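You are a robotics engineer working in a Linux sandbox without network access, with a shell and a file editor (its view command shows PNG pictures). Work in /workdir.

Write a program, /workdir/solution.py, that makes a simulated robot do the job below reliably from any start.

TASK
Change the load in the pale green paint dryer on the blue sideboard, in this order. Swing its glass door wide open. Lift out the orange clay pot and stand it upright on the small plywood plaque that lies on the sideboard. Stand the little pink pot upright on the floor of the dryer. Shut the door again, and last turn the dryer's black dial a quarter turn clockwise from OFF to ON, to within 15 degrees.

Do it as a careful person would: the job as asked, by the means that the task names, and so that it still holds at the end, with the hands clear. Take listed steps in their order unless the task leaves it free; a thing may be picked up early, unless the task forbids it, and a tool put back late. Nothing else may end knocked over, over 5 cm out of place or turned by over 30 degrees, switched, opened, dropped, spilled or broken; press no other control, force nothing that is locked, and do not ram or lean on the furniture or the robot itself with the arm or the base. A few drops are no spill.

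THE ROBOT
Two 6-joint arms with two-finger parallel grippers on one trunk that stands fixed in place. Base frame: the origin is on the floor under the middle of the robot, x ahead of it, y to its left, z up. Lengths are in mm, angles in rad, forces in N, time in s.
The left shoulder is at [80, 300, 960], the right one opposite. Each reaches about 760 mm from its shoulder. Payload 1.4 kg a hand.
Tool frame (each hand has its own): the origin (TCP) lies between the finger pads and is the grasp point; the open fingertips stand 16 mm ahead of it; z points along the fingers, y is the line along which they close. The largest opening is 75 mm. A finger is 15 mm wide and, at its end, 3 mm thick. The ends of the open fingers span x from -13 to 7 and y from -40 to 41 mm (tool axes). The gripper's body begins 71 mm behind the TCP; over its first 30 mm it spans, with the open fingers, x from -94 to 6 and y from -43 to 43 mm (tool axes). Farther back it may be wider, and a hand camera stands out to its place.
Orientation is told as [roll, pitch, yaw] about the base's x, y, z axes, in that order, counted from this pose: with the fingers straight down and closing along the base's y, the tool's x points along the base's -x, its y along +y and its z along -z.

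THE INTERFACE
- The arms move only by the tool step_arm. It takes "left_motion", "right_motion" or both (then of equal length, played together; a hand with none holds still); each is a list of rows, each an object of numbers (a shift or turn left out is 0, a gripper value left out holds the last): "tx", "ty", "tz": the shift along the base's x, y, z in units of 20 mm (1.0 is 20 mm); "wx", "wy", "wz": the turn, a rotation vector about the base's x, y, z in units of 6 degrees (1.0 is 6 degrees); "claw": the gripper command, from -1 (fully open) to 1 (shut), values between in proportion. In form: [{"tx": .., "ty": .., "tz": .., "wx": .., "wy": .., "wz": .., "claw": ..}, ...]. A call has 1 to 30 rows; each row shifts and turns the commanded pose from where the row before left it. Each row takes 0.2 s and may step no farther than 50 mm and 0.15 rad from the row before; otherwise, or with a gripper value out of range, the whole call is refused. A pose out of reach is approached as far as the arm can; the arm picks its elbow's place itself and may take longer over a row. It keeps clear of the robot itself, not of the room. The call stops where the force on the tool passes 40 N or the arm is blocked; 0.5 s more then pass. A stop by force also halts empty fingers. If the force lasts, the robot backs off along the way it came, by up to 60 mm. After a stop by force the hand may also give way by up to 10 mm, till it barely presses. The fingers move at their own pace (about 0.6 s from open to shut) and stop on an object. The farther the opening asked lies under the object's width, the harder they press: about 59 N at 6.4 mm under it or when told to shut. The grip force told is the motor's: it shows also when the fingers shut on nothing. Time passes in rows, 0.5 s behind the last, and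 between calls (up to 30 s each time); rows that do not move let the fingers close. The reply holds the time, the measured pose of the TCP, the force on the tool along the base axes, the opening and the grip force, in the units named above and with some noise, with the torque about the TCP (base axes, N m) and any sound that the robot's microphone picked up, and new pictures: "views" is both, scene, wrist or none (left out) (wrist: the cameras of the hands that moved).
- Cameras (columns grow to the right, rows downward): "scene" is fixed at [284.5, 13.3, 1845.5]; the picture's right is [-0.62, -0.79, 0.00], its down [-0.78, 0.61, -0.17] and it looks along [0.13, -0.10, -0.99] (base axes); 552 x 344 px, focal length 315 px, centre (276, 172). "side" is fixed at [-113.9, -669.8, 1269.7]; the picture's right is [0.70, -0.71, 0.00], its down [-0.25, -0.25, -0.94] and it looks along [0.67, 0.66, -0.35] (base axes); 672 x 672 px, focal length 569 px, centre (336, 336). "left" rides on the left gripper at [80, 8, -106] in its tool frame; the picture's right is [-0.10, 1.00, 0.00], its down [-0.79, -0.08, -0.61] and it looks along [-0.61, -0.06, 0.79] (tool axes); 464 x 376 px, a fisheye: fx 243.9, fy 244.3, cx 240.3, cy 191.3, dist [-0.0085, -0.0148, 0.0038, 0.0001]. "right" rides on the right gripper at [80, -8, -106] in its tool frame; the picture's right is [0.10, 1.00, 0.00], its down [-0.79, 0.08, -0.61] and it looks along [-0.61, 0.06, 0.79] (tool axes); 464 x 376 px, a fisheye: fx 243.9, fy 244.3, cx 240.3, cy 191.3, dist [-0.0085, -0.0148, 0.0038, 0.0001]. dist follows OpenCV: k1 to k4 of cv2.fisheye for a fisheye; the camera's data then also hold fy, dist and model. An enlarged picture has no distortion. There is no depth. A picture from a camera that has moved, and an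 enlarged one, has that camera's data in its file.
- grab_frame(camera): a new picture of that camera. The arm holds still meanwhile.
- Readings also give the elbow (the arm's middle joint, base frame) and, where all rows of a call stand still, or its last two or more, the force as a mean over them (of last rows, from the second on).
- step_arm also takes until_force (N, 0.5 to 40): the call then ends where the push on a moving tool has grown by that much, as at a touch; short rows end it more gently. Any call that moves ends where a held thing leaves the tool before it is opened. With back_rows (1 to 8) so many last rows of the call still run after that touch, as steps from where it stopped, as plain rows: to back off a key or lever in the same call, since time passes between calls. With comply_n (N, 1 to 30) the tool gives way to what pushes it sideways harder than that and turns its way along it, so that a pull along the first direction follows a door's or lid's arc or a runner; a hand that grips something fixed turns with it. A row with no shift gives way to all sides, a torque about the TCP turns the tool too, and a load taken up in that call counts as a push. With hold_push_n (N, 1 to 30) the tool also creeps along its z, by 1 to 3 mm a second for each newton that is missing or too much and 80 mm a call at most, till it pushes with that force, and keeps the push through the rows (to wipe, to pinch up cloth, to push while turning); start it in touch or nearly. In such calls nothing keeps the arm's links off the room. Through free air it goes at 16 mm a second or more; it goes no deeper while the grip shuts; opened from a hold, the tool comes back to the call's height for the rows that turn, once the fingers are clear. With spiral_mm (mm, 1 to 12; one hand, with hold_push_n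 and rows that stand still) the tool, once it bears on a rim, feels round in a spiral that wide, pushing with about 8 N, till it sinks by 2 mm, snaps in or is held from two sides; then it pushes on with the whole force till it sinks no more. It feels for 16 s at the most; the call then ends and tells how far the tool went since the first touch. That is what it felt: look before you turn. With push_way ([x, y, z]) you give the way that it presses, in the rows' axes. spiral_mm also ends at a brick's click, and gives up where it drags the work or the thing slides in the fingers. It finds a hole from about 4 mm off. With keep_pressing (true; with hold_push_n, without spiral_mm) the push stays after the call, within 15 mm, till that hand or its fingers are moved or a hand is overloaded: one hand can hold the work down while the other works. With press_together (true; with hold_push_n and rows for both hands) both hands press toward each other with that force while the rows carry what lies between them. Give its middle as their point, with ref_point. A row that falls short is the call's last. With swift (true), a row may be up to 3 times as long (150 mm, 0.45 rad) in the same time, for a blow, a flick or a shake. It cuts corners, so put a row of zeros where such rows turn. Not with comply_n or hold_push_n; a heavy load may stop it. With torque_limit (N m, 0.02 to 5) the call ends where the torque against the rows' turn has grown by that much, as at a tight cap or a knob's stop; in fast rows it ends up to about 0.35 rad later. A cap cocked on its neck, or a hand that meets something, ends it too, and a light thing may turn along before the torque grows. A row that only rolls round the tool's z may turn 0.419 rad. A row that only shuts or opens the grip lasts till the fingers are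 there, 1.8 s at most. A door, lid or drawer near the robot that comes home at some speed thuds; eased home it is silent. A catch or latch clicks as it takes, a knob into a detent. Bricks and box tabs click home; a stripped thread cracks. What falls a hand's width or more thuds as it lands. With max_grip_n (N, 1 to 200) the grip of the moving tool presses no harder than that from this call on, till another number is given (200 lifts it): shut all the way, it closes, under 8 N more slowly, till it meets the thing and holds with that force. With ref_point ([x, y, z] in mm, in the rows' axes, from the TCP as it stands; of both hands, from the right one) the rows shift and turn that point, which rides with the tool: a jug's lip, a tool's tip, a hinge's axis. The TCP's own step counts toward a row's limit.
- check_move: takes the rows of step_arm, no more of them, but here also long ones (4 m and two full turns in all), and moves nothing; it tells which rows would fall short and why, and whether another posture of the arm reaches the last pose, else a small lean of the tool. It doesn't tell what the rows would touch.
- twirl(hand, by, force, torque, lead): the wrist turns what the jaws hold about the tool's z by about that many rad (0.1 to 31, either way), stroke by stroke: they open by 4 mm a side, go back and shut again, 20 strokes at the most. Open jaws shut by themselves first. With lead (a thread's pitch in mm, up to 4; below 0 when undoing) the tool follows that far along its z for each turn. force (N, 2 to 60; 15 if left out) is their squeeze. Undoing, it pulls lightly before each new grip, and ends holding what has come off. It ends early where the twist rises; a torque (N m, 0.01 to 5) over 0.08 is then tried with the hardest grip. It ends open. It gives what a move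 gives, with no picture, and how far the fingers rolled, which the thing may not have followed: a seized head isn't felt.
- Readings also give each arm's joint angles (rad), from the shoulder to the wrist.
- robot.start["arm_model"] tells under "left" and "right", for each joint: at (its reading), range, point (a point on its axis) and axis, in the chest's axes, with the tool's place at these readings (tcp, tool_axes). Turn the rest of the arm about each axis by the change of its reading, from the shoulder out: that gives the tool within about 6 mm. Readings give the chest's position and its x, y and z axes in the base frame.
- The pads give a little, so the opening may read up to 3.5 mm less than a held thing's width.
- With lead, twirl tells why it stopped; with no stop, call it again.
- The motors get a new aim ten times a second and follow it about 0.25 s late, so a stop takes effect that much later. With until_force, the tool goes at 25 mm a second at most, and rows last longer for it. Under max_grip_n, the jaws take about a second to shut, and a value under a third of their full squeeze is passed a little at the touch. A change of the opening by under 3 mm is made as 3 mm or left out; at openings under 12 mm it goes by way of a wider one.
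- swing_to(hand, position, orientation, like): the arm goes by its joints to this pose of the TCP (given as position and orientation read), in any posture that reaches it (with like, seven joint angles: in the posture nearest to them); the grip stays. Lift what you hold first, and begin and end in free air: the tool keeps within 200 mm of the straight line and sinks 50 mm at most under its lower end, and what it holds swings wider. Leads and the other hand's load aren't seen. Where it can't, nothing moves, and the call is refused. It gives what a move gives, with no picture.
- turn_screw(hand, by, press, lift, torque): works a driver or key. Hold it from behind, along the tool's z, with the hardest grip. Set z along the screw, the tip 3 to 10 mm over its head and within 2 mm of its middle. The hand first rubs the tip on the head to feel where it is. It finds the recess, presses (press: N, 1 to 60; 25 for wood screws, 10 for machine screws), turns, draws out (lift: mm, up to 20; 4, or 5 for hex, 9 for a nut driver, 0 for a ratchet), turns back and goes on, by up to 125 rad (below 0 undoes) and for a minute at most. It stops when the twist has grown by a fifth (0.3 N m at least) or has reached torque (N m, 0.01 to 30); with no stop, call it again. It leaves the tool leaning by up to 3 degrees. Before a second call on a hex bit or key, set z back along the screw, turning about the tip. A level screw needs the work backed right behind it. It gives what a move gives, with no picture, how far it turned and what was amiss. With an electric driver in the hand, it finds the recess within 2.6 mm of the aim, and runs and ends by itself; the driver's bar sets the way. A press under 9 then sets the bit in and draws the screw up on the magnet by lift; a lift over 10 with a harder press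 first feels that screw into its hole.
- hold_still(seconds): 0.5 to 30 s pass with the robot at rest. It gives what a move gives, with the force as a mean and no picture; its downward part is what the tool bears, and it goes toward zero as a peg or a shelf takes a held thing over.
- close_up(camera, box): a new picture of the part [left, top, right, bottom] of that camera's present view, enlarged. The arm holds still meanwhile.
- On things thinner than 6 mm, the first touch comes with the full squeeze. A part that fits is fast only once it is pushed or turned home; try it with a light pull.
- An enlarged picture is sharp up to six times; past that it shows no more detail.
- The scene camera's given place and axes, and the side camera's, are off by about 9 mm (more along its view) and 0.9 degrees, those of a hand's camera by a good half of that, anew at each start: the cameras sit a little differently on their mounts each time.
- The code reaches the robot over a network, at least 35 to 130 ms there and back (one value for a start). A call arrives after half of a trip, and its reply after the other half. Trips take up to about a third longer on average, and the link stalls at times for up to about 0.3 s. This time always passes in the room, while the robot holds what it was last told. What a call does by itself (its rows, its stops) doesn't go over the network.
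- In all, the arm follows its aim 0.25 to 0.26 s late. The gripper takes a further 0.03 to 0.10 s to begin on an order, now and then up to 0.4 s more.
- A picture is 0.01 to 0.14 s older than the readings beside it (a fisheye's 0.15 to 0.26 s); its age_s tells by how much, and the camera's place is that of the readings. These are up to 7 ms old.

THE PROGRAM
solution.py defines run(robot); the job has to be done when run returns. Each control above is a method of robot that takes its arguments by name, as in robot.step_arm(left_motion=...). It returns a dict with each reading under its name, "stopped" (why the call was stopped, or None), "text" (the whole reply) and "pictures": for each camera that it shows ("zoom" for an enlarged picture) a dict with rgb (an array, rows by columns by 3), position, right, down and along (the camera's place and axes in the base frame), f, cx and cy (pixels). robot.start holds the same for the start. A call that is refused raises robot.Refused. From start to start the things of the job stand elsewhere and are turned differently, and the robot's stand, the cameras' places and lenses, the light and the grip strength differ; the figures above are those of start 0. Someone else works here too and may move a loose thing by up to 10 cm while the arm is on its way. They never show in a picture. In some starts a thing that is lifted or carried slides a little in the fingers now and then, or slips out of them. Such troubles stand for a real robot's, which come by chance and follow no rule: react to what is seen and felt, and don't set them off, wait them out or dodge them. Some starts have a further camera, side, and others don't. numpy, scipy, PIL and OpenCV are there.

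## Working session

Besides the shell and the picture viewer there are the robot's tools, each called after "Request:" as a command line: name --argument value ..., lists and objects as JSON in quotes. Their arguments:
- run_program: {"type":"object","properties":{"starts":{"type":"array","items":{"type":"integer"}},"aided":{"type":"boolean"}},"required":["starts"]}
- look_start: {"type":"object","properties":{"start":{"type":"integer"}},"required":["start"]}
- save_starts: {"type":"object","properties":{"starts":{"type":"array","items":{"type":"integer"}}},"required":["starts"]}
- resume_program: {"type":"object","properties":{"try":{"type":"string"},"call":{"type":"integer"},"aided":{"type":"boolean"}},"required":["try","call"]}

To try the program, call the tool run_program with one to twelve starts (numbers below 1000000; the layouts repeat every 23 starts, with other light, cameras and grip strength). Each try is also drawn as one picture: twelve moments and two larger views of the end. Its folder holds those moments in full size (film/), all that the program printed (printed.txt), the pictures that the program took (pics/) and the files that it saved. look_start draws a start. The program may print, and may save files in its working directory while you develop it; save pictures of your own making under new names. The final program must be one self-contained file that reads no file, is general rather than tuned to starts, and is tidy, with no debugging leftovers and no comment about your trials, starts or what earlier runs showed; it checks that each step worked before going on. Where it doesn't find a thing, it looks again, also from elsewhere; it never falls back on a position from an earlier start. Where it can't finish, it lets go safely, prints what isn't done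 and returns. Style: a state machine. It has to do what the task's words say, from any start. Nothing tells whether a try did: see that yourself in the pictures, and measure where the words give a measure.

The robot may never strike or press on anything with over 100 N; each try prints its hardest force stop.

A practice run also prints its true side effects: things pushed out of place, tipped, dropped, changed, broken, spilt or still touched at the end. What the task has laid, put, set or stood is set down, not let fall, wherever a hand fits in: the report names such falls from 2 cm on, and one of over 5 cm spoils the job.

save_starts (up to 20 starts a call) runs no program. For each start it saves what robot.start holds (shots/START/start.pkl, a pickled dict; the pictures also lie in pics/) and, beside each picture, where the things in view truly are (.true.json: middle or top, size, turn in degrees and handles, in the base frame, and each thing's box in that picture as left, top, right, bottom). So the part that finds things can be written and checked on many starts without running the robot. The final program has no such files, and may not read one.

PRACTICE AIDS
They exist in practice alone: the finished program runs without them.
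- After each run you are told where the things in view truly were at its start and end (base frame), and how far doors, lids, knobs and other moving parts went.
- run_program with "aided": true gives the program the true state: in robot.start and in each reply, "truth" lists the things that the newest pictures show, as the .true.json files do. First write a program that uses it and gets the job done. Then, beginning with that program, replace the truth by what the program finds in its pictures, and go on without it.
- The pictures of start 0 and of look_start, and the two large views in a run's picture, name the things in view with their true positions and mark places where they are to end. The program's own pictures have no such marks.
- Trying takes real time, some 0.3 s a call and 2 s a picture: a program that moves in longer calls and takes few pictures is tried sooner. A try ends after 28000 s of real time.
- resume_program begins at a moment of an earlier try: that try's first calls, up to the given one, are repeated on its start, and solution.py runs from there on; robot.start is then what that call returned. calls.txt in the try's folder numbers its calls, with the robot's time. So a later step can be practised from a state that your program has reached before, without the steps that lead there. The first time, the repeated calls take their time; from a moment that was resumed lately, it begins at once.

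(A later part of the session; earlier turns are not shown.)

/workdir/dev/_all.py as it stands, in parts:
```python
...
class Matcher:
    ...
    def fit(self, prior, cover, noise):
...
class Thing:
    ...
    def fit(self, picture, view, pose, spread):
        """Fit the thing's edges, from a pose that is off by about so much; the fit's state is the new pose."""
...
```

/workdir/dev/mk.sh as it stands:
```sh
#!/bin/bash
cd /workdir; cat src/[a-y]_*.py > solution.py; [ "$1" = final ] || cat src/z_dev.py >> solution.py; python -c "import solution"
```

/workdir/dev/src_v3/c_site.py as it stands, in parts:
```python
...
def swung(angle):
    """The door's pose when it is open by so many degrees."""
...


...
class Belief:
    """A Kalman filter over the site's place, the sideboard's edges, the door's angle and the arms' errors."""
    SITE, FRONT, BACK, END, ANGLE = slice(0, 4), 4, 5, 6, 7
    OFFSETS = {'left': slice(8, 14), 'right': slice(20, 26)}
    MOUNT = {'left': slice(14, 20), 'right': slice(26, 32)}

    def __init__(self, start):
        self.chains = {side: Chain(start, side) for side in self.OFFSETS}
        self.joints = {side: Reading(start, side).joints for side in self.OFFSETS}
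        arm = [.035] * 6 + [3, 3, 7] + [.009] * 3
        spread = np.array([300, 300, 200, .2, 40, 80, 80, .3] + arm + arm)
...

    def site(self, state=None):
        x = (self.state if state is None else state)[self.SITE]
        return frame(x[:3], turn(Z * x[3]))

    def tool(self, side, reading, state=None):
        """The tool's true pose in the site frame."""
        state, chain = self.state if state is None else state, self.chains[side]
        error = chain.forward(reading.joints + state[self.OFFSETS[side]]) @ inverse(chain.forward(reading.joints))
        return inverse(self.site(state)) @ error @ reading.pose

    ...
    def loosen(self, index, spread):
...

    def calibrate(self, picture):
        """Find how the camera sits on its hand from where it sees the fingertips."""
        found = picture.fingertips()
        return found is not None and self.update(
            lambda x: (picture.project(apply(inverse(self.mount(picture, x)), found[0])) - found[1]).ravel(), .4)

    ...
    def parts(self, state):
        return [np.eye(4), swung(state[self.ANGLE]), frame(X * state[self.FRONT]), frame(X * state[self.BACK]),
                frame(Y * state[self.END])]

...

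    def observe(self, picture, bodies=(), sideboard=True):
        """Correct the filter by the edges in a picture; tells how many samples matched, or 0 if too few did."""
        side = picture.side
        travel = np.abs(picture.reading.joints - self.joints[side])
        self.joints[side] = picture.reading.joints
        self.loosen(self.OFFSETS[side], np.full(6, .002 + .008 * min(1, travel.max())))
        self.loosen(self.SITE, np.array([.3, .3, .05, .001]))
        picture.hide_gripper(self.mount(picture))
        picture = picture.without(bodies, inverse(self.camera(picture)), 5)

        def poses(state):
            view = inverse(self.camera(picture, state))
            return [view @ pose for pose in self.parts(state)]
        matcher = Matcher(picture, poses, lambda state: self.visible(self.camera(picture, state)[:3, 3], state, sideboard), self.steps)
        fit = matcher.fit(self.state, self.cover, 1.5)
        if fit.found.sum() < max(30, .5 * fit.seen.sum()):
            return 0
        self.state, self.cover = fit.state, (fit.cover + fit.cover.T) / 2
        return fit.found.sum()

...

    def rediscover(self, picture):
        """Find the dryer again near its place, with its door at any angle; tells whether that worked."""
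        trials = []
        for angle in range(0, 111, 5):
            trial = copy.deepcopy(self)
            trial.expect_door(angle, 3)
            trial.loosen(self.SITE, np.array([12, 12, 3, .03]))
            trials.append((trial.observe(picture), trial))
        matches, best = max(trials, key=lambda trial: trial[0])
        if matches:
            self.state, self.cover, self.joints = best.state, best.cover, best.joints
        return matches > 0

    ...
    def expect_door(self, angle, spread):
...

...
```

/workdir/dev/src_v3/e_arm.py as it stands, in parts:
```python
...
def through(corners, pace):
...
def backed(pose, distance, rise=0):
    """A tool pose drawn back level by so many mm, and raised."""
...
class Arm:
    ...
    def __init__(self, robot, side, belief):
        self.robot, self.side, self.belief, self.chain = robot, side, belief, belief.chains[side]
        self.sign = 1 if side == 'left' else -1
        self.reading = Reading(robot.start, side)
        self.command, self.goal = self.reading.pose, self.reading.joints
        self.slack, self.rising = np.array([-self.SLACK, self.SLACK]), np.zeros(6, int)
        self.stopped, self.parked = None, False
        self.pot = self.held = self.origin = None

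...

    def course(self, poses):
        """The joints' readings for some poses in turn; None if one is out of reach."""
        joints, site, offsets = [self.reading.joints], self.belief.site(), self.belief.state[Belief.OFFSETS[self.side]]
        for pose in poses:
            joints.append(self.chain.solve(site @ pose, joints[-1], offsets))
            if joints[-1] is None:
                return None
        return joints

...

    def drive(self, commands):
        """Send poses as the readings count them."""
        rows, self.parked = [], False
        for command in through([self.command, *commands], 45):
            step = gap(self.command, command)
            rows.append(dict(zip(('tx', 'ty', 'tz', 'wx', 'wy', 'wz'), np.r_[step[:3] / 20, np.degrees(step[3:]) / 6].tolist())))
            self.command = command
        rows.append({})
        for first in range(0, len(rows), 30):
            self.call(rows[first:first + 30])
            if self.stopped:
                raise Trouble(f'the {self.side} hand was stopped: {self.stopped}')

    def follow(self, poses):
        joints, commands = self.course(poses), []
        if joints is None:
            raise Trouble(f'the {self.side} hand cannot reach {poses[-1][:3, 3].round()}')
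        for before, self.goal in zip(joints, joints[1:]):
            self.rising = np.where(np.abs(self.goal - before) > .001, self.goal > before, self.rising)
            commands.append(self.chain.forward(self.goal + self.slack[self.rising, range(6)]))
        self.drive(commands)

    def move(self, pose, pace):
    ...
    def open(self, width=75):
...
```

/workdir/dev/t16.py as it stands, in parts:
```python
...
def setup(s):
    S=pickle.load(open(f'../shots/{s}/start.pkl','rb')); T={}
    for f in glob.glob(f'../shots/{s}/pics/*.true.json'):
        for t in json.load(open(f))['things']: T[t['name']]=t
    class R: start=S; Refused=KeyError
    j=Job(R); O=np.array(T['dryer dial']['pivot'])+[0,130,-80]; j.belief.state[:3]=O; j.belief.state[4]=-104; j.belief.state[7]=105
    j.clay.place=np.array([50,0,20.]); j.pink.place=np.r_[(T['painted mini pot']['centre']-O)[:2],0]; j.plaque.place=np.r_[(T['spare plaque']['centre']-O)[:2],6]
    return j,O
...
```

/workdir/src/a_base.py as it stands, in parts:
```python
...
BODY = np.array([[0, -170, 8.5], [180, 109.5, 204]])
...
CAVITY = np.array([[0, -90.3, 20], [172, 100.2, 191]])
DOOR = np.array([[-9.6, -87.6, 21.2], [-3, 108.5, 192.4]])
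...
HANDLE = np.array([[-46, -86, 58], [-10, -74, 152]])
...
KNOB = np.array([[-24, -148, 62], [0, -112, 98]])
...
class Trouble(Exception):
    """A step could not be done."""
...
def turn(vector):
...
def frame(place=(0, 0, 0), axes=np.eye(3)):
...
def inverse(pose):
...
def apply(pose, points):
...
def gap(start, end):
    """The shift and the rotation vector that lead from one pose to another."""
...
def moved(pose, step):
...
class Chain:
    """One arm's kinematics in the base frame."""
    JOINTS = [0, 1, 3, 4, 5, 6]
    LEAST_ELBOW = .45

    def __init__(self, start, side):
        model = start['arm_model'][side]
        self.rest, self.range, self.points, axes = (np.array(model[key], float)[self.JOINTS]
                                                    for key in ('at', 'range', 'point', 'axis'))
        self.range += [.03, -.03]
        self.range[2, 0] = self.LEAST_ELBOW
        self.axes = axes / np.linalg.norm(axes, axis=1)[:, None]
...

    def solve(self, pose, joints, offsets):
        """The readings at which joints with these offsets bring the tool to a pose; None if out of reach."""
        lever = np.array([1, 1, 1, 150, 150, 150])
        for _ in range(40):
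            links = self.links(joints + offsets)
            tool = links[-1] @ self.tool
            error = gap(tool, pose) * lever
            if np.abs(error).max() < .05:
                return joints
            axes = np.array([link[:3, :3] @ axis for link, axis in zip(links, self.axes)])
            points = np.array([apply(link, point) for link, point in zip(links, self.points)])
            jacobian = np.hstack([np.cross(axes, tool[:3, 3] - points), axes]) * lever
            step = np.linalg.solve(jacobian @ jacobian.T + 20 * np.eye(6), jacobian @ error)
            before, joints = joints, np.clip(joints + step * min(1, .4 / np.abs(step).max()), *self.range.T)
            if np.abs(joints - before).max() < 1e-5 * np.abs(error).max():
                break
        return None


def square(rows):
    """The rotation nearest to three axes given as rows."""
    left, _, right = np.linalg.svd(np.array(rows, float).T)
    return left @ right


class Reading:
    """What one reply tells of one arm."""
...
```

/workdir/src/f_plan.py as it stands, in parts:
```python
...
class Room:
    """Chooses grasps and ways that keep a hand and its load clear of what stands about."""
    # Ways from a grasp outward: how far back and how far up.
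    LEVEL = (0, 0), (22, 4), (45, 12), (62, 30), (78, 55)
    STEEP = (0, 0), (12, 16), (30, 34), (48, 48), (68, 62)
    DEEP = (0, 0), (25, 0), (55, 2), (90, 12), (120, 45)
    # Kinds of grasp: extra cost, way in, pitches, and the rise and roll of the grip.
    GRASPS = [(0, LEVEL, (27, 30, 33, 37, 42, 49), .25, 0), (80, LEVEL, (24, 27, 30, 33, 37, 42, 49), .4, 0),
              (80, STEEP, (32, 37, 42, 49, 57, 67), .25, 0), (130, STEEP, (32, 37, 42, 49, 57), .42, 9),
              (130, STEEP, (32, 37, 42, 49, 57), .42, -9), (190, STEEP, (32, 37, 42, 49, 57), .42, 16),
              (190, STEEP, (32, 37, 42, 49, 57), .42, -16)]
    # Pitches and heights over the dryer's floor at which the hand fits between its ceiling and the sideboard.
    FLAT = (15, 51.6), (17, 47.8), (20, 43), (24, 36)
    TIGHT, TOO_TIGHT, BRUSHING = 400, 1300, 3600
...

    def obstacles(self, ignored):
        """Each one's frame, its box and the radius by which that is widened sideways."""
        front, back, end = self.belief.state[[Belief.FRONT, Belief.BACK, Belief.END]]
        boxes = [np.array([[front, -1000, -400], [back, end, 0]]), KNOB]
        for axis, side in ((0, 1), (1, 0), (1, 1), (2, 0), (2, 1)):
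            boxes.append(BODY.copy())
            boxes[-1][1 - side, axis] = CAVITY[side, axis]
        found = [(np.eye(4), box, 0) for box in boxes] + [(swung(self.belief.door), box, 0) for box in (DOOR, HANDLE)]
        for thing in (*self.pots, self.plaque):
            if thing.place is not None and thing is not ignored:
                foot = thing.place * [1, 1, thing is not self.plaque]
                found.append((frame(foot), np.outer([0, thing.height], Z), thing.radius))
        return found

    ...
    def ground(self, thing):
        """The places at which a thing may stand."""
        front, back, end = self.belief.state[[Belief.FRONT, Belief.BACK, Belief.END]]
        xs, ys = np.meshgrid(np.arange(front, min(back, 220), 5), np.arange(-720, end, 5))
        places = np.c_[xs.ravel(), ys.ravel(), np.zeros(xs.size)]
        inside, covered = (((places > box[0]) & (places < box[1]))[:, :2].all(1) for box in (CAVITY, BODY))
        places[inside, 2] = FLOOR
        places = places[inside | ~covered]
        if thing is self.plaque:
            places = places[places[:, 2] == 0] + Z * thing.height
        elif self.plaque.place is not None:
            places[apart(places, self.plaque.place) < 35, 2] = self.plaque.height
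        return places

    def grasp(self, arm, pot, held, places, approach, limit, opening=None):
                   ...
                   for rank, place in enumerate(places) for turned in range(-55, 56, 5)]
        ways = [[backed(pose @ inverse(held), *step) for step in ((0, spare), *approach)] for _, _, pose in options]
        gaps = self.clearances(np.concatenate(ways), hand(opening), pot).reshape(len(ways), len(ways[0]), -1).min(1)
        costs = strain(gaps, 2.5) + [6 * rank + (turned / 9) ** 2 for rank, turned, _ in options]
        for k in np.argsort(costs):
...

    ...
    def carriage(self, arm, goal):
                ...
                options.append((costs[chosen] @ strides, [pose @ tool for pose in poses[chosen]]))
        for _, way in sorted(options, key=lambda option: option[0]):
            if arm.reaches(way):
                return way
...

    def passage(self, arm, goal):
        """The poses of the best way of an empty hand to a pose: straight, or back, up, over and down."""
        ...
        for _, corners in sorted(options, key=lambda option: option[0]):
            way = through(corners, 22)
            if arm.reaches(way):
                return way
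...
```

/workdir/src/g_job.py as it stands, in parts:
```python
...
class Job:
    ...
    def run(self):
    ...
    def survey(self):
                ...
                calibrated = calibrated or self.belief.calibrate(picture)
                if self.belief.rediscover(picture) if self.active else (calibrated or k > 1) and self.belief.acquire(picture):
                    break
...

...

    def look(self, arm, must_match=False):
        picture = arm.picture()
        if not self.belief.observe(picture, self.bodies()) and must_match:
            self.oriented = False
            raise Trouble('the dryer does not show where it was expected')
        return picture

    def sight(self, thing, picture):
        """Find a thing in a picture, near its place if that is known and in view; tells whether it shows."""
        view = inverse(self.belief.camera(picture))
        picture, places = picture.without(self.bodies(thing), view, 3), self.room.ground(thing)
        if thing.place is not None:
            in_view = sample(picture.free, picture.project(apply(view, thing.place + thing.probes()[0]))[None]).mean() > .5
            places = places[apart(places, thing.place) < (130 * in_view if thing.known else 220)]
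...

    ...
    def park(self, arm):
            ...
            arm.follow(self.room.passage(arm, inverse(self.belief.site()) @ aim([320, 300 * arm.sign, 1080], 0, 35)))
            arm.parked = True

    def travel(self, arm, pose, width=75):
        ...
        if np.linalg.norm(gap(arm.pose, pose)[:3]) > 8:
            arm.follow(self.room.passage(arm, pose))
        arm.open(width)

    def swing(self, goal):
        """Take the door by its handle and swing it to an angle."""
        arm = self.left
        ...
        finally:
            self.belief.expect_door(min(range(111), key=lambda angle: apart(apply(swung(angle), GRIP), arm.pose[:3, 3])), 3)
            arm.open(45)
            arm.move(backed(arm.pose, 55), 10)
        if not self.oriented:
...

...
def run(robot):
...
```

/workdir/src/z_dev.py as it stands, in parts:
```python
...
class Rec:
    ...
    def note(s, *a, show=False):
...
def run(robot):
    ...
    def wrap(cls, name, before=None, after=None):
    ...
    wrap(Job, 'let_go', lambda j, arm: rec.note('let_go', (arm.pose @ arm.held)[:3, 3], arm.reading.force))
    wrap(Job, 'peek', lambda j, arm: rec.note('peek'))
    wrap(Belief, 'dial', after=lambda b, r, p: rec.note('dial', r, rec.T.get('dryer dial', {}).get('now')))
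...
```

```bash
cd /workdir; python - <<'EOF'
def sub(f,a,b):
    s=open(f).read(); assert s.count(a)==1,(f,a,s.count(a)); open(f,'w').write(s.replace(a,b))
def between(f,a,b,new):
    s=open(f).read(); i=s.index(a); j=s.index(b,i); open(f,'w').write(s[:i]+new+s[j:])
f='src/a_base.py'
sub(f,'LEAST_ELBOW = .45','LEAST_ELBOW = .56')
between(f,'    def solve(self','def square(','''    def solve(self, pose, joints, offsets):
        """The readings at which joints with these offsets bring the tool nearest to a pose, and the miss in mm."""
        lever, (low, high) = np.array([1, 1, 1, 150, 150, 150]), self.range.T
        for _ in range(40):
            links = self.links(joints + offsets)
            tool = links[-1] @ self.tool
            error = gap(tool, pose) * lever
            axes = np.array([link[:3, :3] @ axis for link, axis in zip(links, self.axes)])
            points = np.array([apply(link, point) for link, point in zip(links, self.points)])
            jacobian = np.hstack([np.cross(axes, tool[:3, 3] - points), axes]) * lever
            for _ in range(2):
                step = np.linalg.solve(jacobian @ jacobian.T + 20 * np.eye(6), jacobian @ error)
                jacobian[np.where(step < 0, joints <= low, joints >= high)] = 0
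            if np.abs(step).max() < 2e-4:
                break
            joints = np.clip(joints + step * min(1, .4 / np.abs(step).max()), low, high)
        return joints, np.linalg.norm(error)


''')
f='src/e_arm.py'
between(f,'    def course(self','    def drive(self','''    def course(self, poses, leeway):
        """The joints' readings for some poses in turn; None if one is farther out of reach than the leeway."""
        course, site, offsets = [self.reading.joints], self.belief.site(), self.belief.state[Belief.OFFSETS[self.side]]
        for pose in poses:
            joints, miss = self.chain.solve(site @ pose, course[-1], offsets)
            if miss > leeway:
                return None
            course.append(joints)
        return course

    def reaches(self, poses, leeway=.3):
        return self.course(poses, leeway) is not None

    def call(self, rows, views='none', **options):
        reply = self.robot.step_arm(**{self.side + '_motion': rows}, views=views, **options)
        self.reading = Reading(reply, self.side)
        self.stopped = reply['stopped'] or next((key for key in reply if 'out of reach' in key), None)
        if self.stopped:
            self.reading = Reading(self.robot.hold_still(seconds=1), self.side)
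            self.command, self.adrift = self.reading.pose, True
        return reply

    def resume(self):
        """A stop leaves the robot's own aim unsure: take it from where a move through free air has ended."""
        self.call([{}] * 3)
        self.command, self.adrift = moved(self.command, gap(self.chain.forward(self.goal), self.reading.pose)), False

''')
sub(f,"        self.stopped, self.parked = None, False","        self.stopped, self.adrift, self.parked = None, False, False")
sub(f,"joints, commands = self.course(poses), []","joints, commands = self.course(poses, 7), []")
f='src/f_plan.py'
sub(f,"DEEP = (0, 0), (25, 0), (55, 2), (90, 12), (120, 45)","DEEP = (0, 0), (25, 0), (55, 1), (115, 5), (145, 30)")
sub(f,"""        ways = [[backed(pose @ inverse(held), *step) for step in ((0, spare), *approach)] for _, _, pose in options]
""","""        steps = [(0, spare), *approach, *np.add(approach[2:-1], approach[3:]) / 2]
        ways = [[backed(pose @ inverse(held), *step) for step in steps] for _, _, pose in options]
""")
sub(f,"""        for _, way in sorted(options, key=lambda option: option[0]):
            if arm.reaches(way):""","""        for _, way in sorted(options, key=lambda option: option[0]):
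            if arm.reaches(way, 5):""")
sub(f,"""            way = through(corners, 22)
            if arm.reaches(way):""","""            way = through(corners, 22)
            if arm.reaches(way, 3):""")
between(f,'    def obstacles(self','        for thing in (*self.pots','''    def obstacles(self, ignored):
        """Each one's frame, its box and the radius by which that is widened sideways."""
        front, back, end = self.belief.state[[Belief.FRONT, Belief.BACK, Belief.END]]
        found = [(self.belief.sideboard(), np.array([[front, -1000, -400], [back, end, 0]]), 0), (np.eye(4), KNOB, 0)]
        for axis, side in ((0, 1), (1, 0), (1, 1), (2, 0), (2, 1)):
            wall = BODY.copy()
            wall[1 - side, axis] = CAVITY[side, axis]
            found.append((np.eye(4), wall, 0))
        found += [(swung(self.belief.door), box, 0) for box in (DOOR, HANDLE)]
''')
sub(f,"places = np.c_[xs.ravel(), ys.ravel(), np.zeros(xs.size)]","places = apply(self.belief.sideboard(), np.c_[xs.ravel(), ys.ravel(), np.zeros(xs.size)])")
f='src/c_site.py'
between(f,'''    SITE, FRONT, BACK, END, ANGLE''','    def site(self','''    SITE, FRONT, BACK, END, SKEW, ANGLE = slice(0, 4), 4, 5, 6, 7, 8
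    OFFSETS = {'left': slice(9, 15), 'right': slice(21, 27)}
    MOUNT = {'left': slice(15, 21), 'right': slice(27, 33)}

    def __init__(self, start):
        self.chains = {side: Chain(start, side) for side in self.OFFSETS}
        self.joints = {side: Reading(start, side).joints for side in self.OFFSETS}
        arm = [.035] * 6 + [3, 3, 7] + [.009] * 3
        spread = np.array([300, 300, 200, .2, 40, 80, 80, .004, .3] + arm + arm)
        self.state, self.cover = np.zeros(len(spread)), np.diag(spread ** 2)
        self.state[[self.FRONT, self.BACK, self.END]] = -100, 350, 200
        self.steps = np.array([.1, .1, .1, 1e-4, .1, .1, .1, 1e-4, .02] + 2 * ([1e-4] * 6 + [.1] * 3 + [1e-4] * 3))

''')
sub(f,'''    def tool(self, side, reading''','''    def sideboard(self, state=None):
        """The frame, within the site frame, along whose axes the sideboard's edges run."""
        return frame(axes=turn(Z * (self.state if state is None else state)[self.SKEW]))

    def tool(self, side, reading''')
sub(f,'''    def calibrate(self''','''    def allow_slide(self, distance):
        """Allow for the dryer's having slid on the sideboard by about so many mm."""
        for forward, backward, scale in ((0, [self.FRONT, self.BACK], 1), (1, self.END, 1), (3, self.SKEW, .004)):
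            way = np.zeros(len(self.state))
            way[forward], way[backward] = 1, -1
            self.cover += np.outer(way, way) * (distance * scale) ** 2

    def calibrate(self''')
sub(f,'''        return [np.eye(4), swung(state[self.ANGLE]), frame(X * state[self.FRONT]), frame(X * state[self.BACK]),
                frame(Y * state[self.END])]''','''        shifts = X * state[self.FRONT], X * state[self.BACK], Y * state[self.END]
        return [np.eye(4), swung(state[self.ANGLE]), *(self.sideboard(state) @ frame(shift) for shift in shifts)]''')
sub(f,"        self.loosen(self.SITE, np.array([.3, .3, .05, .001]))\n","        self.allow_slide(.4)\n")
sub(f,'''    def observe(self, picture, bodies=(), sideboard=True):''','''    def observe(self, picture, bodies=(), sideboard=True, least=30):''')
sub(f,"if fit.found.sum() < max(30, .5 * fit.seen.sum()):","if fit.found.sum() < max(least, .55 * fit.seen.sum()):")
between(f,'    def rediscover(self','        matches, best =','''    def rediscover(self, picture, angles, bodies=()):
        """Find a dryer that has slid, with its door near one of the angles; tells whether that worked."""
        trials = []
        for angle, slide in product(angles, (6, 18)):
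            trial = copy.deepcopy(self)
            trial.expect_door(angle, 3)
            trial.allow_slide(slide)
            trials.append((trial.observe(picture, bodies, least=80), trial))
''')
f='src/g_job.py'
sub(f,"self.belief.rediscover(picture) if self.active","self.belief.rediscover(picture, range(0, 111, 5)) if self.active")
between(f,"    def look(self","    def sight(self",'''    def look(self, arm, must_match=False):
        picture, bodies = arm.picture(), self.bodies()
        if self.belief.observe(picture, bodies):
            return picture
        if self.belief.rediscover(picture, [self.belief.door], bodies):
            for thing in self.clay, self.pink, self.plaque:
                thing.known = False
        elif must_match:
            self.oriented = False
            raise Trouble('the dryer does not show where it was expected')
        return picture

''')
sub(f,"""            arm.follow(self.room.passage(arm, pose))
        arm.open(width)""","""            arm.follow(self.room.passage(arm, pose))
            if arm.adrift:
                arm.resume()
                arm.move(pose, 15)
        arm.open(width)""")
sub(f,"""            arm.parked = True""","""            if arm.adrift:
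                arm.resume()
            arm.parked = True""")
EOF
sed -i 's/j.belief.state\[4\]=-104; j.belief.state\[7\]=105/j.belief.state[4]=-104; j.belief.state[8]=105/' dev/t16.py
grep -n "state\[" dev/t20.py | head; cd dev; (python t16.py > o1.txt &  python t21.py 0 > o2.txt; wait); cat o1.txt o2.txt
```

```text
0 [640.   0.] [ -32. -244.] [ -56. -412.] 250/y5/p27/h28/r0/a4 - 250/y-5/p27/h28/r0/a4 15/y28/p37/h29/r0/a4 | 169/y6/p30/h24/r0/a4 - 71/y6/p37/h25/r0/a4 168/y-31/p30/h24/r0/a4 8s
1 [590. 100.] [  -7. -275.] [ -41. -464.] 360/y15/p27/h28/r0/a4 - 247/y-4/p27/h28/r0/a4 17/y34/p37/h29/r0/a4 | 188/y13/p30/h24/r0/a4 257/y-22/p27/h30/r0/a4 71/y13/p37/h25/r0/a4 166/y-25/p30/h24/r0/a4 10s
2 [640. 100.] [  75. -242.] [ -48. -502.] - - 247/y-3/p27/h28/r0/a4 16/y31/p37/h29/r0/a4 | - - 111/y19/p37/h25/r0/a4 165/y-23/p30/h24/r0/a4 9s
5 [640.  50.] [  91. -231.] [ -32. -379.] - - 249/y-2/p27/h28/r0/a4 16/y27/p37/h29/r0/a4 | - - 157/y15/p37/h32/r7/a16 166/y-27/p30/h24/r0/a4 8s
11 [590. 100.] [  25. -217.] [ -63. -333.] 360/y15/p27/h28/r0/a4 248/y-4/p27/h28/r0/a4 247/y-4/p27/h28/r0/a4 17/y34/p37/h29/r0/a4 | - - 214/y73/p42/h33/r-7/a16 166/y-25/p30/h24/r0/a4 8s
12 [590.  50.] [ -64. -198.] [ -28. -425.] 255/y1/p27/h28/r0/a4 - 250/y-3/p27/h28/r0/a4 16/y30/p37/h29/r0/a4 | 173/y18/p30/h24/r0/a4 173/y-34/p30/h24/r0/a4 71/y18/p37/h25/r0/a4 168/y-30/p30/h24/r0/a4 8s
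20 [640. 100.] [ -72. -130.] [ -54. -294.] - 294/y-3/p24/h35/r0/a4 247/y-3/p27/h28/r0/a4 19/y21/p37/h29/r0/a4 | - 165/y-28/p30/h24/r0/a4 71/y23/p37/h25/r0/a4 165/y-23/p30/h24/r0/a4 15s
0 [640.   0. 800.]
 35 l1071/y-35/p20/s19  l289/y-29/p24/s14   L212/y-23/p30/s-0   L46/y-1/p30/s-0     R231/y19/p30/s-0    r267/y35/p24/s14    r449/y46/p24/s14   
 55 l1236/y-29/p20/s19  l485/y-28/p24/s14   l244/y-12/p24/s-0   L329/y-5/p27/s0     r245/y13/p24/s8     r507/y39/p24/s8     r762/y45/p24/s14   
 70 l1671/y-29/p20/s23  l716/y-28/p24/s14   l346/y-12/p24/s14   r285/y0/p24/s8      r357/y12/p24/s14    r540/y34/p24/s14    r1361/y39/p20/s19  
 85 l2175/y-28/p20/s23  l1103/y-27/p20/s14  l502/y-21/p24/s14   l455/y-9/p24/s8     l561/y8/p24/s14     r1107/y28/p20/s14   r1516/y34/p20/s19  
100 l2693/y-28/p17/s23  l1837/y-27/p20/s23  r1240/y-3/p20/s14   l1034/y-8/p20/s14   l1203/y4/p20/s14    r2459/y28/p17/s23   r3252/y28/p15/s23  
112 l4185/y-27/p15/s27  l3560/y-26/p15/s23  r2024/y-3/p17/s19   l1682/y-8/p17/s14   l1892/y4/p20/s23    l4292/y16/p15/s27   -                  
125 -                   -                   r4049/y1/p17/s27    l3074/y-8/p15/s23   l3405/y-1/p15/s19   -                   -                  
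136 -                   -                   -                   -                   l5095/y-0/p15/s30   -                   -                  
143.58511447906494
```

```bash
cd /workdir; python - <<'EOF'
def sub(f,a,b):
    s=open(f).read(); assert s.count(a)==1,(f,a,s.count(a)); open(f,'w').write(s.replace(a,b))
sub('src/g_job.py',"""arm.pose[:3, 3])), 3)
""","""arm.pose[:3, 3])), 3)
            self.belief.allow_slide(2)
""")
sub('src/z_dev.py',"    wrap(Job, 'peek',","    wrap(Belief, 'rediscover', after=lambda b, r, *a: r and rec.note('REDISCOVERED', b.state[:9], show=True))\n    wrap(Job, 'peek',")
EOF
dev/mk.sh; cat dev/deep.py >> solution.py; python -c "import solution"
```

```text
(no output)
```

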